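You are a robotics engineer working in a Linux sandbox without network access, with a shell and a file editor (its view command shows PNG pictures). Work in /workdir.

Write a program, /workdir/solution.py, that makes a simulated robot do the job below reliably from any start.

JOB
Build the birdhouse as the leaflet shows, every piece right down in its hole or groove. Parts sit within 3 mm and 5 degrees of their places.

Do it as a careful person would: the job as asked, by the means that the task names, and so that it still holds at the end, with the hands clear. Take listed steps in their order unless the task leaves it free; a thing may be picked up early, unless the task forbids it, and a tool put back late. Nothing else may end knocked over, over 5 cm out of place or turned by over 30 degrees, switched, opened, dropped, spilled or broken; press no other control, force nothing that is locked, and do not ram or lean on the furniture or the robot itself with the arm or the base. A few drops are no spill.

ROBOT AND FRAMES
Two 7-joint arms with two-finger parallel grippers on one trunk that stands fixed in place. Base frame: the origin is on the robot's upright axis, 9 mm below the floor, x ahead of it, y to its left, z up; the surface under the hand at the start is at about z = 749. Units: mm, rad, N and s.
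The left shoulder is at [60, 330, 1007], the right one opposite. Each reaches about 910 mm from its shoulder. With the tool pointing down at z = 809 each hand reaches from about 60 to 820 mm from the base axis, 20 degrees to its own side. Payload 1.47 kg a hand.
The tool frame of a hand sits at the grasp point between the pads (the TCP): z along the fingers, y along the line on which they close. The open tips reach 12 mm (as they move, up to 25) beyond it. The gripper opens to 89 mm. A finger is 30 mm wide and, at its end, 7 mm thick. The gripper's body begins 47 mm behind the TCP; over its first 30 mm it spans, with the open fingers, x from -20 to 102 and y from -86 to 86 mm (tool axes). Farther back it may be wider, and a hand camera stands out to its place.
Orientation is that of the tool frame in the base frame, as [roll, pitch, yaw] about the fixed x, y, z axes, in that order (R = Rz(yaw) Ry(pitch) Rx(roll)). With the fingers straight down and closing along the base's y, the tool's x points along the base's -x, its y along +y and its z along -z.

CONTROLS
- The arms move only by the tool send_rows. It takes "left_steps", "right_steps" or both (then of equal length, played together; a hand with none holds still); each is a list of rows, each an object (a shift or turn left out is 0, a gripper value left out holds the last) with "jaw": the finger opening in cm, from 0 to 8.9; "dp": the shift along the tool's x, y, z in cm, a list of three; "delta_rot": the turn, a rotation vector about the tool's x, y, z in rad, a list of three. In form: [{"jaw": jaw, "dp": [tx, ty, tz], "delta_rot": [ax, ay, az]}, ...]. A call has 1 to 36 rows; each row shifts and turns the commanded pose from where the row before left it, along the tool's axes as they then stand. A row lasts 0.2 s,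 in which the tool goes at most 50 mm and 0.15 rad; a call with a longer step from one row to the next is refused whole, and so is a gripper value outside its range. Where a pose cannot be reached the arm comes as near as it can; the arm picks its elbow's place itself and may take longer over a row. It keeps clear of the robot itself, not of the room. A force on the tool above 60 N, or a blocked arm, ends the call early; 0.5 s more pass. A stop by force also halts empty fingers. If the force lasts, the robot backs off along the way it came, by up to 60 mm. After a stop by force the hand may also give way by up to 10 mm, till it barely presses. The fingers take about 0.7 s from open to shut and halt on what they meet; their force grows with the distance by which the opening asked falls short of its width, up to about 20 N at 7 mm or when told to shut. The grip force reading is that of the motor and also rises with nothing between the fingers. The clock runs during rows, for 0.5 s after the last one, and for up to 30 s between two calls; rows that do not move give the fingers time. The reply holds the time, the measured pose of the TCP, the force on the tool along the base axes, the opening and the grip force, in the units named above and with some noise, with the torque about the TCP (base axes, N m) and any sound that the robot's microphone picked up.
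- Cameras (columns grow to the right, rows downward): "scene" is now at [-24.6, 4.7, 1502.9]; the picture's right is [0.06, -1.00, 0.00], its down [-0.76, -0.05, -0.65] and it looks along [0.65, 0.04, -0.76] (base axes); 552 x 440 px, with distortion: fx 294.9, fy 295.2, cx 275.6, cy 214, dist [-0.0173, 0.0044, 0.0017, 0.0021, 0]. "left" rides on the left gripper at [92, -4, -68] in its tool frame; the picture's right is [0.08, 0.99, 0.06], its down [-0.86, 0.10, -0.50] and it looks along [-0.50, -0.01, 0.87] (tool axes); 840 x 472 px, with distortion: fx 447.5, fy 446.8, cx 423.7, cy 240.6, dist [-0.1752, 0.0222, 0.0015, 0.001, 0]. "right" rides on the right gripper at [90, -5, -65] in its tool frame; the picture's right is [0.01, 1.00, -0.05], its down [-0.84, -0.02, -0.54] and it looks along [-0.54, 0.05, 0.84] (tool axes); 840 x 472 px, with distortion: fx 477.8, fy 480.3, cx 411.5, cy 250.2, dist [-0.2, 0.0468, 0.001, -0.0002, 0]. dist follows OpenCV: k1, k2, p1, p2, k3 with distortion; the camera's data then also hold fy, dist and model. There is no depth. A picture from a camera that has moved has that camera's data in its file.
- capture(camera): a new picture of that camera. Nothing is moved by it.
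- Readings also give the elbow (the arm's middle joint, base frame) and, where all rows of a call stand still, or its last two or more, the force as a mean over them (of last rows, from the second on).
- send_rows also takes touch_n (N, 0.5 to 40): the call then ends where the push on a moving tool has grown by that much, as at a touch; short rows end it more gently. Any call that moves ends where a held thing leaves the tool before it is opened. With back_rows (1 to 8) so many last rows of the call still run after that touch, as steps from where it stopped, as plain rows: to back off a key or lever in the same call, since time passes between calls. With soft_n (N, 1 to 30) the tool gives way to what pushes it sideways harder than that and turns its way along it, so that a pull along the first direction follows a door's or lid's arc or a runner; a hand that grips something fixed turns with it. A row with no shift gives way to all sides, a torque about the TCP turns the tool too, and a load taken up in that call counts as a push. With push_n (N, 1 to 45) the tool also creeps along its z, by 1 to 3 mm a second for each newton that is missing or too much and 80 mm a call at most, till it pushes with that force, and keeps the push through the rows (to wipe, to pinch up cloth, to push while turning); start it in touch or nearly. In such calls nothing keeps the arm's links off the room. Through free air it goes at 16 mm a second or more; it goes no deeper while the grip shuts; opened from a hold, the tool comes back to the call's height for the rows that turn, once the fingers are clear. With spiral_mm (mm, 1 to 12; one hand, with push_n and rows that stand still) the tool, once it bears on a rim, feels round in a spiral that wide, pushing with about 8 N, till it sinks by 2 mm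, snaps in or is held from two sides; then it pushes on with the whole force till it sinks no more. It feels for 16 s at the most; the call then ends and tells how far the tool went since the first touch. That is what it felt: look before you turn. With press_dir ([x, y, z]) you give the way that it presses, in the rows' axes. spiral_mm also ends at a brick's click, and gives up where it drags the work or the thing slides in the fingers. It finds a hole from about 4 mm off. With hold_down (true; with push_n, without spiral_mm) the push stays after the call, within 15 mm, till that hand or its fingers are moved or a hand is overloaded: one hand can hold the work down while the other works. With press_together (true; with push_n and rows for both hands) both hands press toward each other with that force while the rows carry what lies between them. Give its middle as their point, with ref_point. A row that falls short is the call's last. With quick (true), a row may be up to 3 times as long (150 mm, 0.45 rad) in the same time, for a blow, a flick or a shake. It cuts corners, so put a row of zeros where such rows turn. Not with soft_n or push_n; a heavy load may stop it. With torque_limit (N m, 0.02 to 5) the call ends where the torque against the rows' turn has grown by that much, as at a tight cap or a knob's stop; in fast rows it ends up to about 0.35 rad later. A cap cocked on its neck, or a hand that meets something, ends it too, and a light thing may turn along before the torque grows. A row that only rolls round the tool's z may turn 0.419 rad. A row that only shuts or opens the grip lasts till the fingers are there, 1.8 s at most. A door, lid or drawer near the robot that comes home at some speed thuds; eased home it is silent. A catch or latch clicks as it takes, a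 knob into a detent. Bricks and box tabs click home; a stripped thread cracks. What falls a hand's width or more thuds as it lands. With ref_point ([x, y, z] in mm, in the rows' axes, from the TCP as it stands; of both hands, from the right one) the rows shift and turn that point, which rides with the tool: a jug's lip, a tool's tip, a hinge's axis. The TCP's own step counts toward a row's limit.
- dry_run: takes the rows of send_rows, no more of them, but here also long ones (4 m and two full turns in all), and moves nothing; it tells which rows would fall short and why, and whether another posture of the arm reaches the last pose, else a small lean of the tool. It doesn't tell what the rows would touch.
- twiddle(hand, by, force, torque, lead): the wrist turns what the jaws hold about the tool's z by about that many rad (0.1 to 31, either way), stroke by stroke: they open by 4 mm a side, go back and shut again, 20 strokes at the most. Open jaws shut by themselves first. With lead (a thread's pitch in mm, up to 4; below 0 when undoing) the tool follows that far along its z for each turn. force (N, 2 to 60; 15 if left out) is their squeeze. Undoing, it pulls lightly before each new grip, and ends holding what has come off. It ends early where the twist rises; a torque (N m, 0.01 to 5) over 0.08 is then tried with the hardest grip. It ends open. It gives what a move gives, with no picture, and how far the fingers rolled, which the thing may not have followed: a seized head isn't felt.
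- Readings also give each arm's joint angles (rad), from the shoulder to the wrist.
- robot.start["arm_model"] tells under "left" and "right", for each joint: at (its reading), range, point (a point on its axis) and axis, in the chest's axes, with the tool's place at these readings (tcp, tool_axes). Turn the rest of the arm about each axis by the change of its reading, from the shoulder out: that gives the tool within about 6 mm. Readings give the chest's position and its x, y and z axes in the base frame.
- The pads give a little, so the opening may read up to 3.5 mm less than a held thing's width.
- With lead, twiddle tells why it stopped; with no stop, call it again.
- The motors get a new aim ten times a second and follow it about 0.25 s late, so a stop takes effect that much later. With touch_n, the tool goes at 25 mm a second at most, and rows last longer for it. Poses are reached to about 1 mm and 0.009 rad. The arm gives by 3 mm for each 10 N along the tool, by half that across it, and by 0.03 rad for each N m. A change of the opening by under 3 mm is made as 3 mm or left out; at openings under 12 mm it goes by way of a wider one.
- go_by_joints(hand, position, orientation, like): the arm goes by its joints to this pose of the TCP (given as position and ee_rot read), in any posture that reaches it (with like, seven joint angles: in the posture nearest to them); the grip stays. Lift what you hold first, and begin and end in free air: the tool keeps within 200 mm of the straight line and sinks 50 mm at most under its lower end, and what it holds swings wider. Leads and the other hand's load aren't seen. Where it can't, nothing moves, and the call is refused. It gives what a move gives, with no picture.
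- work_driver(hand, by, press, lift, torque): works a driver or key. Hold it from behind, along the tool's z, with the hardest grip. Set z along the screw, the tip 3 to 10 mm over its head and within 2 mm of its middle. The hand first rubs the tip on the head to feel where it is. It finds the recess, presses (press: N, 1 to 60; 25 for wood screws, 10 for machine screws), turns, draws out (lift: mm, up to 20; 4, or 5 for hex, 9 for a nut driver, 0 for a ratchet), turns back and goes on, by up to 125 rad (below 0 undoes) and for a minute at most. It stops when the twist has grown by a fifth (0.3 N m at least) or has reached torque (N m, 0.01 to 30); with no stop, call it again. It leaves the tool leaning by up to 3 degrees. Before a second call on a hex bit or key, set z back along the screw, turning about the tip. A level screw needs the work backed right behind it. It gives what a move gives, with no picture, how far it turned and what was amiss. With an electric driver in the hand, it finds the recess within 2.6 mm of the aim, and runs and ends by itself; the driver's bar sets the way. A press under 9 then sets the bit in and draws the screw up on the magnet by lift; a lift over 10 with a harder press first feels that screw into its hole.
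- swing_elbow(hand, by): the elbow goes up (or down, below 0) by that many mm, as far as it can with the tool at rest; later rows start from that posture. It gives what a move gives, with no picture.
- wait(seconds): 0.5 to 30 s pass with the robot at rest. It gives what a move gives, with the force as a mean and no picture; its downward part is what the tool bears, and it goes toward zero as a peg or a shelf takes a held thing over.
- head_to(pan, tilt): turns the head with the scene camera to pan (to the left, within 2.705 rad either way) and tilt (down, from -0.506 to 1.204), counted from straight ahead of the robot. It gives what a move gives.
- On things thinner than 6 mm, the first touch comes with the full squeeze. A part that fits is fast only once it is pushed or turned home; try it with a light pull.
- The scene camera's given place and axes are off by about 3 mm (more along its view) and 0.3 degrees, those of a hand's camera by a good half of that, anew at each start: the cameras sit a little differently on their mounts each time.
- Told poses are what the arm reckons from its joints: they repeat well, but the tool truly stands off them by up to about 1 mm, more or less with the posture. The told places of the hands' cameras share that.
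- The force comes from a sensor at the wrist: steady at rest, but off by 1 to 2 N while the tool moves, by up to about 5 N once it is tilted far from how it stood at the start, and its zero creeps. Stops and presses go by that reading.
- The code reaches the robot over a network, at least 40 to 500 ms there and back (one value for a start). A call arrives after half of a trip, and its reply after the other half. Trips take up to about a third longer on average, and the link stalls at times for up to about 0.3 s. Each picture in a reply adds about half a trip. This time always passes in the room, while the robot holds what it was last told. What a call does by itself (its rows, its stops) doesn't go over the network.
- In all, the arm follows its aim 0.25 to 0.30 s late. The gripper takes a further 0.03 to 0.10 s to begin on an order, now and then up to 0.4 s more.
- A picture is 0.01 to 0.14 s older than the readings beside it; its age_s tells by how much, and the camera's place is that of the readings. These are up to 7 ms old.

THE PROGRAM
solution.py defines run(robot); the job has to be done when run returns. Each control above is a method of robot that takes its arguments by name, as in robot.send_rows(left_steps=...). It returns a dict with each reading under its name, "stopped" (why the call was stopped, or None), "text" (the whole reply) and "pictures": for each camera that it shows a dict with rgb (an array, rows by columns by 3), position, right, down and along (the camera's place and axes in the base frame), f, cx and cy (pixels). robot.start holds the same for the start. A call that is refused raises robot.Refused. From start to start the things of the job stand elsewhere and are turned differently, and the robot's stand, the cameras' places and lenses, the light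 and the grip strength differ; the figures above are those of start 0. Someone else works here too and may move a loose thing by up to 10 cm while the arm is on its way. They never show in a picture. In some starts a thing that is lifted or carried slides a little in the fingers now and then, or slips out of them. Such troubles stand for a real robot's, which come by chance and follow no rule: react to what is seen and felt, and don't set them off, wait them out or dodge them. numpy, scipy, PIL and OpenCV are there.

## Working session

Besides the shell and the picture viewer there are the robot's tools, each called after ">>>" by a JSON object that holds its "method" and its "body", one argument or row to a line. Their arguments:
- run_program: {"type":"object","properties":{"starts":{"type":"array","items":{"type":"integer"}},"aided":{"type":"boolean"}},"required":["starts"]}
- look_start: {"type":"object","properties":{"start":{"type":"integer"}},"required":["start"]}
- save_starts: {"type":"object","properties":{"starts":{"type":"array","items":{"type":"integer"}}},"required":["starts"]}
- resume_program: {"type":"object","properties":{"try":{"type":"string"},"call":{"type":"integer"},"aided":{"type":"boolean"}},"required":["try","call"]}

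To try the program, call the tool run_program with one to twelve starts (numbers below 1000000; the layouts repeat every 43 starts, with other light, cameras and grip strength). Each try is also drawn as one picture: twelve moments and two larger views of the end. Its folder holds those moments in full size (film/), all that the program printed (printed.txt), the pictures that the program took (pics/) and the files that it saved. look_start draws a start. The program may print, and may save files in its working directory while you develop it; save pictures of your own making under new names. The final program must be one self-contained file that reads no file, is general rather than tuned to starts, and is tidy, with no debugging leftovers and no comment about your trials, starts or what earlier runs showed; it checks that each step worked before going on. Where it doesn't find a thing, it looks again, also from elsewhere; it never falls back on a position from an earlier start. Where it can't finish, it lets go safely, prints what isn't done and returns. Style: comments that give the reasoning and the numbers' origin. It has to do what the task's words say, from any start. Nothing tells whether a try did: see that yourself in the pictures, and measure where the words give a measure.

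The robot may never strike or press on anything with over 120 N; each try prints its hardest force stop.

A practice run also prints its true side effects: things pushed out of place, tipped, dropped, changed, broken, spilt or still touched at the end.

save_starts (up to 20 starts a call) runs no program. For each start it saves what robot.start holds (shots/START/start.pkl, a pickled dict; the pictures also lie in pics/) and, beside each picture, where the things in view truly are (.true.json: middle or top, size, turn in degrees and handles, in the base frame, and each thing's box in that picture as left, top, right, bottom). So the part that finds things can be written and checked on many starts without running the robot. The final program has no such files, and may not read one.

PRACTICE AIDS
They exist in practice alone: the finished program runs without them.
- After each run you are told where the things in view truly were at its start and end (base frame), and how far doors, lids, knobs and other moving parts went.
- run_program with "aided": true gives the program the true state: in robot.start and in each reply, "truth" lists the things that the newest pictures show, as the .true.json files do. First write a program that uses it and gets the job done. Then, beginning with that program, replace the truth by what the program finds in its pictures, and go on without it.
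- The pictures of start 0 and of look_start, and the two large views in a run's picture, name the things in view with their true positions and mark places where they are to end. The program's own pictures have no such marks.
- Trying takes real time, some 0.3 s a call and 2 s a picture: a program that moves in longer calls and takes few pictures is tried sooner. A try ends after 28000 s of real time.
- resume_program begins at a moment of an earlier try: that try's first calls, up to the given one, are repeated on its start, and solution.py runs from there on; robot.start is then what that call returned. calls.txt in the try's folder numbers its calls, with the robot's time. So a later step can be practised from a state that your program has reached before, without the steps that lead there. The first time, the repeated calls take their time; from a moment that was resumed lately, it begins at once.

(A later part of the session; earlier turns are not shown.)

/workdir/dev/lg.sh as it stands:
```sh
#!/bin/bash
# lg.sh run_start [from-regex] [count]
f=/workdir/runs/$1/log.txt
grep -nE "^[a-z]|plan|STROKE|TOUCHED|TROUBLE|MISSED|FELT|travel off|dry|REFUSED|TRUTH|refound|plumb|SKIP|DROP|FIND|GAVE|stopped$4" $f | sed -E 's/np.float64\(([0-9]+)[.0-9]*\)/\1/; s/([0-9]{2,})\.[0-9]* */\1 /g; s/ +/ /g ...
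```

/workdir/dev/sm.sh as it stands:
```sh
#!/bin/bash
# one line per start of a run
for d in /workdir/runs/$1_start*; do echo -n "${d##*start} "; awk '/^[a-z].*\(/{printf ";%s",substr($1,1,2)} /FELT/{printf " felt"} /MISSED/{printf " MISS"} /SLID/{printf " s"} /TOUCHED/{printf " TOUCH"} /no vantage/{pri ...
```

>>> {"method": "run_program", "body": {
  "starts": [193,195,196,197,198,199,200,201,203]
}}

```text
start 193: the program ran to its end; ended at 1083 s after 555 calls; force stops 0; side effects: none; picture: runs/046_start193/film.png
truly, at the start (base frame, mm): birdhouse floor middle [559.0, 13.0, 761.0], turned -172.0 degrees; grooved corner post middle [626.0, -154.0, 819.0], turned 104.0 degrees; grooved corner post middle [642.0, -215.0, 819.0], turned 104.0 degrees; grooved corner post middle [658.0, -277.0, 819.0], turned 104.0 degrees; grooved corner post middle [674.0, -339.0, 819.0], turned 104.0 degrees; pink door wall middle [676.0, 345.0, 807.0], turned 63.0 degrees; cream window wall middle [753.0, 305.0, 807.0], turned -117.0 degrees; green plain wall middle [619.0, 236.0, 807.0], turned -117.0 degrees; cream window wall middle [696.0, 196.0, 807.0], turned 63.0 degrees; picket fence middle [549.0, -183.0, 785.0], turned 104.0 degrees; picket fence middle [593.0, -351.0, 785.0], turned 104.0 degrees; yellow perch middle [801.0, -375.0, 777.0], turned 111.0 degrees; pine ceiling board middle [425.0, -352.0, 766.0], turned 69.0 degrees; blue roof middle [489.0, 253.0, 792.0], turned 57.0 degrees; red chimney middle [691.0, -436.0, 772.0], turned 96.0 degrees; wall block middle [686.0, 271.0, 762.0], turned -117.0 degrees
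truly, at the end (base frame, mm): birdhouse floor middle [559.0, 12.0, 761.0], turned -172.0 degrees; grooved corner post middle [608.0, 48.0, 817.0], turned 98.0 degrees; grooved corner post middle [502.0, 33.0, 817.0], turned -172.0 degrees; grooved corner post middle [517.0, -73.0, 817.0], turned -172.0 degrees; pink door wall middle [556.0, 41.0, 819.0], turned 8.0 degrees; cream window wall middle [509.0, -21.0, 819.0], turned -83.0 degrees; picket fence middle [500.0, 89.0, 783.0], turned -172.0 degrees; picket fence middle [595.0, 102.0, 783.0], turned -172.0 degrees; yellow perch middle [551.0, 72.0, 785.0], turned 31.0 degrees; pine ceiling board middle [563.0, -13.0, 883.0], turned 98.0 degrees; blue roof middle [564.0, -13.0, 919.0], turned 8.0 degrees; red chimney middle [564.0, -13.0, 971.0], turned 98.0 degrees
The birdhouse is built.
cpu 164 pics 163 calls 555

start 195: the program ran to its end; ended at 889 s after 530 calls; force stops 0; side effects: none; picture: runs/046_start195/film.png
truly, at the start (base frame, mm): birdhouse floor middle [450.0, -34.0, 751.0], turned -109.0 degrees; grooved corner post middle [761.0, 354.0, 810.0], turned 178.0 degrees; grooved corner post middle [760.0, 290.0, 810.0], turned 89.0 degrees; grooved corner post middle [759.0, 225.0, 810.0], turned 178.0 degrees; grooved corner post middle [758.0, 160.0, 810.0], turned 89.0 degrees; pink door wall middle [705.0, -222.0, 798.0], turned 78.0 degrees; cream window wall middle [593.0, -327.0, 798.0], turned -102.0 degrees; green plain wall middle [619.0, -204.0, 798.0], turned -102.0 degrees; cream window wall middle [680.0, -345.0, 798.0], turned 78.0 degrees; picket fence middle [678.0, 347.0, 776.0], turned 89.0 degrees; picket fence middle [675.0, 171.0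, 776.0], turned 89.0 degrees; yellow perch middle [720.0, -11.0, 767.0], turned -53.0 degrees; pine ceiling board middle [411.0, -323.0, 756.0], turned -175.0 degrees; blue roof middle [494.0, 255.0, 783.0], turned 79.0 degrees; red chimney middle [630.0, -108.0, 762.0], turned -161.0 degrees; wall block middle [649.0, -274.0, 752.0], turned -102.0 degrees
truly, at the end (base frame, mm): birdhouse floor middle [450.0, -34.0, 751.0], turned -109.0 degrees; grooved corner post middle [406.0, -76.0, 808.0], turned 71.0 degrees; grooved corner post middle [440.0, 26.0, 808.0], turned 69.0 degrees; pink door wall middle [422.0, -25.0, 810.0], turned 71.0 degrees; cream window wall middle [457.0, -94.0, 810.0], turned 162.0 degrees; picket fence middle [354.0, -54.0, 774.0], turned -109.0 degrees; picket fence middle [385.0, 39.0, 774.0], turned 72.0 degrees; yellow perch middle [392.0, -15.0, 775.0], turned -45.0 degrees; pine ceiling board middle [475.0, -42.0, 876.0], turned -109.0 degrees; blue roof middle [476.0, -41.0, 911.0], turned 71.0 degrees; red chimney middle [477.0, -41.0, 965.0], turned -19.0 degrees
The birdhouse is built.
cpu 151 pics 155 calls 530

start 196: the program ran to its end; ended at 913 s after 546 calls; force stops 0; side effects: none; picture: runs/046_start196/film.png
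truly, at the start (base frame, mm): birdhouse floor middle [674.0, 66.0, 757.0], turned -5.0 degrees; grooved corner post middle [674.0, -89.0, 815.0], turned 118.0 degrees; grooved corner post middle [702.0, -147.0, 815.0], turned 116.0 degrees; grooved corner post middle [729.0, -205.0, 815.0], turned 113.0 degrees; grooved corner post middle [757.0, -262.0, 815.0], turned 116.0 degrees; pink door wall middle [659.0, 255.0, 804.0], turned 98.0 degrees; cream window wall middle [642.0, 378.0, 804.0], turned 98.0 degrees; green plain wall middle [729.0, 390.0, 804.0], turned 98.0 degrees; cream window wall middle [746.0, 267.0, 804.0], turned 98.0 degrees; picket fence middle [603.0, -133.0, 781.0], turned 116.0 degrees; picket fence middle [679.0, -290.0, 781.0], turned 116.0 degrees; yellow perch middle [415.0, 0.0, 773.0], turned 76.0 degrees; pine ceiling board middle [456.0, -203.0, 762.0], turned 76.0 degrees; blue roof middle [507.0, 274.0, 789.0], turned 114.0 degrees; red chimney middle [737.0, -379.0, 768.0], turned 154.0 degrees; post block middle [676.0, -195.0, 758.0], turned -64.0 degrees
truly, at the end (base frame, mm): birdhouse floor middle [675.0, 66.0, 757.0], turned -5.0 degrees; grooved corner post middle [735.0, 139.0, 813.0], turned 175.0 degrees; grooved corner post middle [629.0, 149.0, 813.0], turned -94.0 degrees; grooved corner post middle [620.0, 42.0, 813.0], turned 174.0 degrees; green plain wall middle [682.0, 144.0, 815.0], turned 175.0 degrees; cream window wall middle [625.0, 95.0, 815.0], turned 85.0 degrees; picket fence middle [716.0, -22.0, 780.0], turned -5.0 degrees; picket fence middle [619.0, -14.0, 780.0], turned -5.0 degrees; yellow perch middle [670.0, 6.0, 781.0], turned 131.0 degrees; pine ceiling board middle [678.0,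 91.0, 880.0], turned 175.0 degrees; blue roof middle [678.0, 90.0, 916.0], turned -5.0 degrees; red chimney middle [678.0, 90.0, 968.0], turned 175.0 degrees
The birdhouse is built.
cpu 138 pics 155 calls 546

start 197: the program ran to its end; ended at 996 s after 530 calls; force stops 0; side effects: none; picture: runs/046_start197/film.png
truly, at the start (base frame, mm): birdhouse floor middle [559.0, 102.0, 760.0], turned -73.0 degrees; grooved corner post middle [615.0, -48.0, 820.0], turned 99.0 degrees; grooved corner post middle [625.0, -112.0, 820.0], turned 99.0 degrees; grooved corner post middle [635.0, -177.0, 820.0], turned 99.0 degrees; grooved corner post middle [645.0, -241.0, 820.0], turned 99.0 degrees; pink door wall middle [616.0, 494.0, 808.0], turned 93.0 degrees; cream window wall middle [532.0, 364.0, 808.0], turned 93.0 degrees; green plain wall middle [527.0, 490.0, 808.0], turned 93.0 degrees; cream window wall middle [621.0, 368.0, 808.0], turned 93.0 degrees; picket fence middle [534.0, -69.0, 785.0], turned 99.0 degrees; picket fence middle [561.0, -245.0, 785.0], turned 99.0 degrees; yellow perch middle [365.0, 50.0, 777.0], turned -53.0 degrees; pine ceiling board middle [418.0, -101.0, 766.0], turned 105.0 degrees; blue roof middle [381.0, 374.0, 793.0], turned -84.0 degrees; red chimney middle [613.0, -332.0, 772.0], turned 100.0 degrees; wall block middle [574.0, 429.0, 761.0], turned -87.0 degrees
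truly, at the end (base frame, mm): birdhouse floor middle [557.0, 100.0, 760.0], turned -72.0 degrees; grooved corner post middle [616.0, 177.0, 818.0], turned -162.0 degrees; grooved corner post middle [547.0, 39.0, 818.0], turned 18.0 degrees; grooved corner post middle [513.0, 143.0, 818.0], turned 108.0 degrees; pink door wall middle [531.0, 91.0, 820.0], turned -72.0 degrees; cream window wall middle [565.0, 159.0, 820.0], turned 18.0 degrees; picket fence middle [491.0, 26.0, 783.0], turned 109.0 degrees; picket fence middle [460.0, 120.0, 783.0], turned 108.0 degrees; yellow perch middle [499.0, 81.0, 785.0], turned -34.0 degrees; pine ceiling board middle [582.0, 108.0, 886.0], turned -161.0 degrees; blue roof middle [583.0, 109.0, 922.0], turned -72.0 degrees; red chimney middle [583.0, 108.0, 976.0], turned 109.0 degrees; wall block middle [574.0, 429.0, 761.0], turned -87.0 degrees
The birdhouse is built.
cpu 143 pics 157 calls 530

start 198: the program ran to its end; ended at 856 s after 524 calls; force stops 0; side effects: none; picture: runs/046_start198/film.png
truly, at the start (base frame, mm): birdhouse floor middle [427.0, -1.0, 755.0], turned 85.0 degrees; grooved corner post middle [621.0, 102.0, 815.0], turned 88.0 degrees; grooved corner post middle [622.0, 168.0, 815.0], turned -92.0 degrees; grooved corner post middle [622.0, 233.0, 815.0], turned -179.0 degrees; grooved corner post middle [622.0, 299.0, 815.0], turned -90.0 degrees; pink door wall middle [575.0, -216.0, 803.0], turned -100.0 degrees; cream window wall middle [554.0, -342.0, 803.0], turned -100.0 degrees; green plain wall middle [487.0, -202.0, 803.0], turned 80.0 degrees; cream window wall middle [466.0, -327.0, 803.0], turned 80.0 degrees; picket fence middle [706.0,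 111.0, 780.0], turned -90.0 degrees; picket fence middle [706.0, 290.0, 780.0], turned -90.0 degrees; yellow perch middle [650.0, -476.0, 772.0], turned 140.0 degrees; pine ceiling board middle [329.0, -298.0, 760.0], turned 172.0 degrees; blue roof middle [466.0, 323.0, 787.0], turned -153.0 degrees; red chimney middle [625.0, -401.0, 766.0], turned 25.0 degrees; wall block middle [521.0, -272.0, 756.0], turned 80.0 degrees
truly, at the end (base frame, mm): birdhouse floor middle [427.0, -1.0, 755.0], turned 85.0 degrees; grooved corner post middle [352.0, 61.0, 813.0], turned 175.0 degrees; grooved corner post middle [342.0, -48.0, 813.0], turned -94.0 degrees; grooved corner post middle [451.0, -58.0, 813.0], turned -94.0 degrees; cream window wall middle [397.0, -53.0, 815.0], turned 174.0 degrees; green plain wall middle [346.0, 7.0, 815.0], turned 84.0 degrees; yellow perch middle [488.0, -6.0, 780.0], turned -169.0 degrees; pine ceiling board middle [402.0, 2.0, 881.0], turned -95.0 degrees; blue roof middle [403.0, 3.0, 918.0], turned -95.0 degrees; red chimney middle [403.0, 3.0, 972.0], turned 174.0 degrees; wall block middle [521.0, -272.0, 756.0], turned 80.0 degrees
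The birdhouse is built.
cpu 145 pics 155 calls 524

start 199: the program ran to its end; ended at 827 s after 528 calls; force stops 0; side effects: none; picture: runs/046_start199/film.png
truly, at the start (base frame, mm): birdhouse floor middle [604.0, -64.0, 746.0], turned 0.0 degrees; grooved corner post middle [767.0, -251.0, 802.0], turned 75.0 degrees; grooved corner post middle [751.0, -310.0, 802.0], turned 75.0 degrees; grooved corner post middle [736.0, -369.0, 802.0], turned 75.0 degrees; grooved corner post middle [720.0, -428.0, 802.0], turned 75.0 degrees; pink door wall middle [766.0, 248.0, 791.0], turned -78.0 degrees; cream window wall middle [684.0, 231.0, 791.0], turned -78.0 degrees; green plain wall middle [790.0, 132.0, 791.0], turned -78.0 degrees; cream window wall middle [709.0, 115.0, 791.0], turned 102.0 degrees; picket fence middle [688.0, -239.0, 770.0], turned 75.0 degrees; picket fence middle [646.0, -400.0, 770.0], turned 75.0 degrees; yellow perch middle [764.0, -140.0, 762.0], turned -37.0 degrees; pine ceiling board middle [511.0, -299.0, 751.0], turned 178.0 degrees; blue roof middle [506.0, 265.0, 777.0], turned 121.0 degrees; red chimney middle [582.0, -415.0, 757.0], turned 165.0 degrees; post block middle [703.0, -329.0, 747.0], turned -105.0 degrees
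truly, at the end (base frame, mm): birdhouse floor middle [606.0, -64.0, 746.0], turned 0.0 degrees; grooved corner post middle [555.0, -92.0, 801.0], turned 90.0 degrees; grooved corner post middle [555.0, 11.0, 801.0], turned -2.0 degrees; grooved corner post middle [657.0, 11.0, 801.0], turned 0.0 degrees; cream window wall middle [555.0, -41.0, 802.0], turned -90.0 degrees; green plain wall middle [606.0, 10.0, 802.0], turned 0.0 degrees; picket fence middle [560.0, -145.0, 768.0], turned 0.0 degrees; picket fence middle [653.0, -145.0, 768.0], turned 0.0 degrees; yellow perch middle [606.0, -122.0, 770.0], turned 32.0 degrees; pine ceiling board middle [607.0, -41.0, 865.0], turned -180.0 degrees; blue roof middle [607.0, -41.0, 898.0], turned 1.0 degrees; red chimney middle [608.0, -41.0, 949.0], turned -179.0 degrees
The birdhouse is built.
cpu 161 pics 155 calls 528

start 200: the program ran to its end; ended at 920 s after 526 calls; force stops 0; side effects: none; picture: runs/046_start200/film.png
truly, at the start (base frame, mm): birdhouse floor middle [581.0, -37.0, 756.0], turned -116.0 degrees; grooved corner post middle [703.0, -264.0, 813.0], turned 86.0 degrees; grooved corner post middle [699.0, -326.0, 813.0], turned 86.0 degrees; grooved corner post middle [694.0, -387.0, 813.0], turned 86.0 degrees; grooved corner post middle [689.0, -449.0, 813.0], turned 86.0 degrees; pink door wall middle [732.0, 201.0, 802.0], turned 86.0 degrees; cream window wall middle [656.0, 326.0, 802.0], turned 86.0 degrees; green plain wall middle [648.0, 206.0, 802.0], turned -94.0 degrees; cream window wall middle [740.0, 320.0, 802.0], turned -94.0 degrees; picket fence middle [623.0, -266.0, 780.0], turned 86.0 degrees; picket fence middle [610.0, -434.0,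 780.0], turned 86.0 degrees; yellow perch middle [456.0, -432.0, 772.0], turned -173.0 degrees; pine ceiling board middle [423.0, -263.0, 762.0], turned -118.0 degrees; blue roof middle [485.0, 256.0, 787.0], turned 171.0 degrees; red chimney middle [770.0, -300.0, 767.0], turned -124.0 degrees; post block middle [654.0, -353.0, 757.0], turned -94.0 degrees
truly, at the end (base frame, mm): birdhouse floor middle [583.0, -37.0, 756.0], turned -116.0 degrees; grooved corner post middle [629.0, -117.0, 811.0], turned 64.0 degrees; grooved corner post middle [536.0, -71.0, 811.0], turned 63.0 degrees; grooved corner post middle [581.0, 21.0, 811.0], turned 155.0 degrees; grooved corner post middle [674.0, -24.0, 811.0], turned -117.0 degrees; pink door wall middle [559.0, -25.0, 813.0], turned 64.0 degrees; cream window wall middle [583.0, -94.0, 813.0], turned -26.0 degrees; cream window wall middle [628.0, -1.0, 813.0], turned 154.0 degrees; picket fence middle [531.0, 41.0, 778.0], turned -116.0 degrees; picket fence middle [489.0, -43.0, 778.0], turned -116.0 degrees; yellow perch middle [531.0, -12.0, 780.0], turned -150.0 degrees; pine ceiling board middle [606.0, -47.0, 876.0], turned -26.0 degrees; blue roof middle [607.0, -47.0, 910.0], turned -116.0 degrees; red chimney middle [607.0, -47.0, 961.0], turned -26.0 degrees
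The birdhouse is built.
cpu 141 pics 155 calls 526

start 201: the program ran to its end; ended at 992 s after 555 calls; force stops 0; side effects: none; picture: runs/046_start201/film.png
truly, at the start (base frame, mm): birdhouse floor middle [586.0, -40.0, 755.0], turned -103.0 degrees; grooved corner post middle [774.0, -230.0, 812.0], turned 58.0 degrees; grooved corner post middle [742.0, -283.0, 812.0], turned 58.0 degrees; grooved corner post middle [709.0, -337.0, 812.0], turned 58.0 degrees; grooved corner post middle [676.0, -390.0, 812.0], turned 58.0 degrees; pink door wall middle [784.0, 270.0, 800.0], turned -102.0 degrees; cream window wall middle [700.0, 287.0, 800.0], turned 78.0 degrees; green plain wall middle [675.0, 168.0, 800.0], turned -102.0 degrees; cream window wall middle [759.0, 151.0, 800.0], turned 78.0 degrees; picket fence middle [701.0, -195.0, 779.0], turned 58.0 degrees; picket fence middle [612.0, -340.0, 779.0], turned 58.0 degrees; yellow perch middle [551.0, -392.0, 771.0], turned 74.0 degrees; pine ceiling board middle [485.0, -264.0, 760.0], turned -88.0 degrees; blue roof middle [488.0, 248.0, 786.0], turned 97.0 degrees; red chimney middle [435.0, -372.0, 766.0], turned -81.0 degrees; post block middle [689.0, -288.0, 756.0], turned -122.0 degrees
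truly, at the end (base frame, mm): birdhouse floor middle [586.0, -39.0, 755.0], turned -103.0 degrees; grooved corner post middle [572.0, 19.0, 810.0], turned -103.0 degrees; grooved corner post middle [548.0, -83.0, 810.0], turned -11.0 degrees; grooved corner post middle [674.0, -6.0, 810.0], turned -14.0 degrees; pink door wall middle [559.0, -32.0, 812.0], turned 76.0 degrees; cream window wall middle [598.0, -96.0, 812.0], turned -14.0 degrees; cream window wall middle [623.0, 6.0, 812.0], turned 166.0 degrees; picket fence middle [517.0, 26.0, 777.0], turned -103.0 degrees; picket fence middle [496.0, -66.0, 777.0], turned -103.0 degrees; yellow perch middle [529.0, -25.0, 778.0], turned 4.0 degrees; pine ceiling board middle [611.0, -45.0, 875.0], turned -103.0 degrees; blue roof middle [611.0, -46.0, 910.0], turned 76.0 degrees; red chimney middle [611.0, -46.0, 962.0], turned -13.0 degrees
the post slipped out of the fingers; trying again
The birdhouse is built.
cpu 159 pics 162 calls 555

start 203: the program ran to its end; ended at 1255 s after 644 calls; force stops 0; side effects: none; picture: runs/046_start203/film.png
truly, at the start (base frame, mm): birdhouse floor middle [483.0, 228.0, 748.0], turned 80.0 degrees; grooved corner post middle [577.0, -35.0, 809.0], turned 111.0 degrees; grooved corner post middle [601.0, -97.0, 809.0], turned -68.0 degrees; grooved corner post middle [624.0, -159.0, 809.0], turned 111.0 degrees; grooved corner post middle [648.0, -222.0, 809.0], turned 111.0 degrees; pink door wall middle [494.0, 572.0, 796.0], turned -91.0 degrees; cream window wall middle [582.0, 441.0, 796.0], turned -91.0 degrees; green plain wall middle [491.0, 443.0, 796.0], turned -91.0 degrees; cream window wall middle [585.0, 570.0, 796.0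], turned -91.0 degrees; picket fence middle [500.0, -73.0, 773.0], turned 111.0 degrees; picket fence middle [564.0, -244.0, 773.0], turned 111.0 degrees; yellow perch middle [492.0, 64.0, 765.0], turned -10.0 degrees; pine ceiling board middle [354.0, -12.0, 753.0], turned -165.0 degrees; blue roof middle [334.0, 466.0, 781.0], turned -103.0 degrees; red chimney middle [497.0, -215.0, 759.0], turned 129.0 degrees; post block middle [570.0, -144.0, 749.0], turned -69.0 degrees
truly, at the end (base frame, mm): birdhouse floor middle [477.0, 224.0, 748.0], turned 80.0 degrees; grooved corner post middle [406.0, 293.0, 807.0], turned -10.0 degrees; grooved corner post middle [387.0, 183.0, 807.0], turned -10.0 degrees; grooved corner post middle [515.0, 274.0, 807.0], turned 170.0 degrees; grooved corner post middle [497.0, 165.0, 807.0], turned 170.0 degrees; cream window wall middle [442.0, 174.0, 808.0], turned 170.0 degrees; green plain wall middle [397.0, 239.0, 808.0], turned 80.0 degrees; picket fence middle [572.0, 260.0, 771.0], turned -100.0 degrees; picket fence middle [555.0, 160.0, 771.0], turned 80.0 degrees; pine ceiling board middle [452.0, 229.0, 876.0], turned -100.0 degrees; blue roof middle [453.0, 229.0, 913.0], turned -99.0 degrees; red chimney middle [453.0, 228.0, 968.0], turned 171.0 degrees; wall block middle [538.0, 507.0, 749.0], turned -91.0 degrees
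the post slipped out of the fingers; trying again
the fence doesn't go in; trying again
The birdhouse is built.
cpu 195 pics 188 calls 644
```

```bash
cd /workdir/dev; cat build.sh; ./sm.sh 046; wc -l src/*.py; head -40 src/10_frames.py
```

```text
#!/bin/bash
# sol.py = sources + debug tail (for offline tools); "dbg" installs that; "go" installs the clean program
cd /workdir/dev
cat src/*.py debug_tail.py > sol.py
[ "$1" = "dbg" ] && cp sol.py /workdir/solution.py
[ "$1" = "go" ] && cat $(ls src/*.py | grep -v 05_debug) | grep -vE '^\s*(if .*: )?(debug|snap)\(' > /workdir/solution.py
[ "$1" = "drop" ] && cat sol.py drop_tail.py > /workdir/solution.py
[ "$1" = "bias" ] && cat sol.py bias_tail.py > /workdir/solution.py
[ "$1" = "exp" ] && cat sol.py resume_tail.py $2 > /workdir/solution.py
exit 0
193 ;po 0c;po 0c;po 0 felt MISS feltc;po 0c;pl 0c;wi 0c;wi 1c;do 1c;pe 2c;fe 2c;fe 3 sc;ce 0c;ro 0c;ch 1c
195 ;po 1c;po 0c;po 1c;po 0c;pl 0c;wi 0c;wi 0c;do 1c;pe 1c;fe 3c;fe 3c;ce 0c;ro 0c;ch 1c
196 ;po 1 nvc;po 1c;po 1c;po 0c;pl 0c;wi 2c;wi 1c;do 1c;pe 1c;fe 3c;fe 3c;ce 1c;ro 1c;ch 2c
197 ;po 0c;po 1c;po 0c;po 1c;pl 0c;wi 0c;wi 0c;do 1c;pe 1 feltc;fe 3 sc;fe 3c;ce 0c;ro 0c;ch 1c
198 ;po 0c;po 0c;po 0c;po 0c;pl 0c;wi 0c;wi 0c;do 1c;pe 1c;fe 2c;fe 2c;ce 1c;ro 0c;ch 0c
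199 ;po 0c;po 0c;po 1c;po 0c;pl 2c;wi 1c;wi 0c;do 2c;pe 1c;fe 3c;fe 3c;ce 0c;ro 0c;ch 1c
200 ;po 0c;po 0c;po 0c;po 0c;pl 3c;wi 1c;wi 0c;do 1c;pe 1c;fe 3c;fe 3c;ce 0c;ro 0c;ch 1c
201 ;po 0c;po 0c;po 0c;po 1 T 6c;pl 2c;wi 1c;wi 3c;do 4c;pe 1c;fe 3c;fe 3c;ce 0c;ro 0c;ch 1c
203 ;po 0 T 13;dr nv 4c;po 0c;po 1c;po 1c;pl 0c;wi 0c;wi 0c;do 1c;pe 1c;fe 2 nv s felt MISS T 3 3 nv s s feltc;fe 3c;ce 0c;ro 0c;ch 2c
    13 src/05_debug.py
    87 src/10_frames.py
   288 src/20_shapes.py
   265 src/30_views.py
   211 src/40_search.py
   303 src/50_scene.py
   339 src/60_plans.py
   222 src/65_strokes.py
   125 src/70_rig.py
   660 src/80_job.py
  2513 total
import contextlib
import heapq
import itertools
from collections import Counter, namedtuple
from functools import lru_cache

import cv2
import numpy as np
from numpy.linalg import inv
from scipy import ndimage
from scipy.spatial import ConvexHull
from scipy.spatial.transform import Rotation

cv2.setNumThreads(1)

# ----------------------------------------------------------------------------------------------
# Poses: 4 x 4 matrices in the base frame, mm and rad
# ----------------------------------------------------------------------------------------------

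X, Y, Z = np.eye(3)


def rot(vector):
    return cv2.Rodrigues(np.asarray(vector, float))[0]


def turn_between(a, b):
    """The shortest turn from one unit vector to another, as a rotation vector."""
    axis = np.cross(a, b)
    return np.arctan2(norm(axis), a @ b) * (unit(axis) if norm(axis) > 1e-8 else X)


def rotvec(R):
    return Rotation.from_matrix(R[:3, :3]).as_rotvec()


def pose(p=(0, 0, 0), R=None):
    T = np.eye(4)
    T[:3, 3] = p
    if R is not None:
```

```bash
cd /workdir/dev; ./lg.sh 046_start203 '^[0-9]+:fence' 60
```

```text
214:fence (50, -87)
215: plan 2.078 ('left', 60, 0) to floor [577 261 744 ] play 14 t 834 
231: FELT [19 -6.19 8.88] None
236: MISSED
237: TROUBLE the fence doesn't go in
238: plan 2.792 ('left', 60, 0) to table [ 375 -168 733 ] play None t 903 
247: plan 2.8 ('left', 8, 0.3) to floor [571 259 743 ] play 14 t 946 
263: FELT [-0.53 -1.9 1.21] stopped in row 3 (left hand): it sank and bears again, or is held from two sides; the commanded pose is now the measured o
269:fence (-50, -87)
270: plan 2.994 ('right', 60, 0) to floor [554 160 743 ] play 14 t 999 
286:ceiling (0, 26)
287: plan 0.156 ('left', 30, 0) to floor [451 228 858 ] play 14 t 1073 
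303:roof (0, 26)
304: plan 0.078 ('left', 22, 0) to floor [450 229 867 ] play 14 t 1131 
320:chimney (0, 26)
321: plan 2.067 ('right', 26, 0.3) to floor [451 228 944 ] play 14 t 1180 
```

```bash
cd /workdir/dev; sed -n 210,270p /workdir/runs/046_start203/log.txt | cut -c1-260
```

```text
   base 0.756 [-0.29  0.28  0.11]
   in fingers 0.738 0.693 
   measure slid [ 0.24 -0.7   0.25] [ 0.21 -0.37  0.06] err [ 0.77 -0.22  0.4 ] [-0.53 -0.36 -0.01] #87
   check 0.782 0.747 [0.26 0.11 0.32] [ 0.55 -0.26  0.51] #88
fence (50, -87)
 plan 2.078 ('left', np.float64(60.46822025811909), 0) to floor [577.88 261.81 744.07] play 14 t 834.9
   no vantage
   track fence 0.535 [ 0.08  1.31 -0.44] #89
   track fence 0.498 [-0.07 -0.26 -0.08] #90
   grip 60.0 60.468 [0.4, 0.1, 0.4] off [ 0.38 -0.18 -0.3 ]
   base 0.749 [-0.68 -0.03 -0.51]
   in fingers 0.421 0.417 
   measure slid [ 1.5  -0.85 -2.67] [0.38 1.59 0.12] err [ 0.92 -2.35 27.55] [0.04 1.65 0.02] #91
   base 0.735 [-0.01  0.04 -0.01]
   in fingers 0.404 0.415 
   measure slid [ 1.46 -1.   -3.08] [0.43 1.79 0.06] err [ 0.14  0.22 18.68] [ 0.09  0.22 -0.04] #92
   error [ 0.14  0.22 18.68] [ 0.09  0.22 -0.04]
   down [ 1.37 -0.46  1.8 ] [-1.5, 0.8, 8.3] False
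   base 0.746 [ 0.12  0.01 -0.21]
   in fingers 0.272 0.435 SLID
   measure slid [ 2.27 -0.72  3.16] [ -4.88 -28.37   0.06] err [24.96 -4.25  8.78] [ -5.03 -29.85  -0.09] #93
   FELT [19.34 -6.19  8.88] None
   down [19.37 -6.18  8.72] [0.4, 0.1, 0.3] True
   base 0.799 [-5.71 -3.12  0.23]
   in fingers 0.429 0.412 
   measure slid [ 2.04 -0.96  3.84] [ -4.52 -28.49   0.43] err [25.14 -3.45  9.17] [ -4.89 -30.46  -0.12] #94
   MISSED
   TROUBLE the fence doesn't go in
 plan 2.792 ('left', np.float64(60.46822025811909), 0) to table [ 375.41 -168.19  733.26] play None t 903.5
   in fingers 0.41 0.416 
   measure slid [ 0.57  1.   -4.03] [-0.19 -2.76 -0.29] err [26.03 -0.56 21.3 ] [  0.17 -31.53  -0.7 ] #95
   in fingers 0.394 0.381 
   measure slid [-0.96  0.43 -3.3 ] [-0.01 -2.1  -0.05] err [ 0.05 -0.45  4.81] [0.57 0.59 0.04] #96
   error [-0.13 -0.12  4.09] [-0.02  0.07  0.07]
   down [ 2.41 -3.71  3.42] [0.2, 0.2, 1.2] True
   in fingers 0.374 0.364 
   measure slid [-0.72  0.7  -3.48] [ 0.32 -0.27  0.09] err [ 1.21 -3.14  2.94] [0.19 1.11 0.19] #97
 plan 2.8 ('left', np.float64(8.062429367749212), 0.3) to floor [571.31 259.49 743.57] play 14 t 946.0
   no vantage
   track fence 0.672 [-0.49 -0.46  0.  ] #98
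   track fence 0.612 [ 0.07 -0.   -0.01] #99
   grip 8.0 8.062 [0.2, -0.2, 0.9] off [ 0.09 -0.42  0.24]
   base 0.736 [0.24 0.7  0.06]
   in fingers 0.643 0.623 
   measure slid [-0.61 -1.49 -0.35] [ 2.53 -0.47 -0.05] err [-0.86 -2.   27.48] [ 2.63 -0.42 -0.09] #100
   base 0.77 [ 0.2  -0.14  0.21]
   in fingers 0.548 0.616 SLID
   measure slid [-0.35 -1.51 -0.59] [ 2.51 -0.48  0.04] err [ 0.3   0.15 17.96] [-0.29 -0.06 -0.12] #101
   error [ 0.3   0.15 17.96] [-0.29 -0.06 -0.12]
   down [ 0.8   0.25 14.16] [0.3, -0.2, 0.8] True
   base 0.787 [-0.21 -0.   -0.05]
   in fingers 0.572 0.623 SLID
   measure slid [-0.7  -1.83 -0.47] [ 2.36 -0.39 -0.04] err [ 0.54 -0.18 14.41] [-0.44  0.03 -0.19] #102
   FELT [-0.53 -1.9   1.21] stopped in row 3 (left hand): it sank and bears again, or is held from two sides; the commanded pose is now the measured one
   down [-0.23 -1.7   1.21] [-3.5, -0.3, 9.1] False
   base 0.801 [-0.5  -0.39  0.28]
   in fingers 0.637 0.58 
   measure slid [-0.47 -1.77  0.21] [ 0.48 -0.04 -0.02] err [ 0.27 -2.96  2.55] [-3.46  0.58 -0.66] #103
   check 0.709 0.667 [ 0.23 -0.1   0.86] [-0.34  0.19 -0.24] #104
fence (-50, -87)
 plan 2.994 ('right', np.float64(60.46822025811909), 0) to floor [554.37 160.24 743.94] play 14 t 999.9
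```

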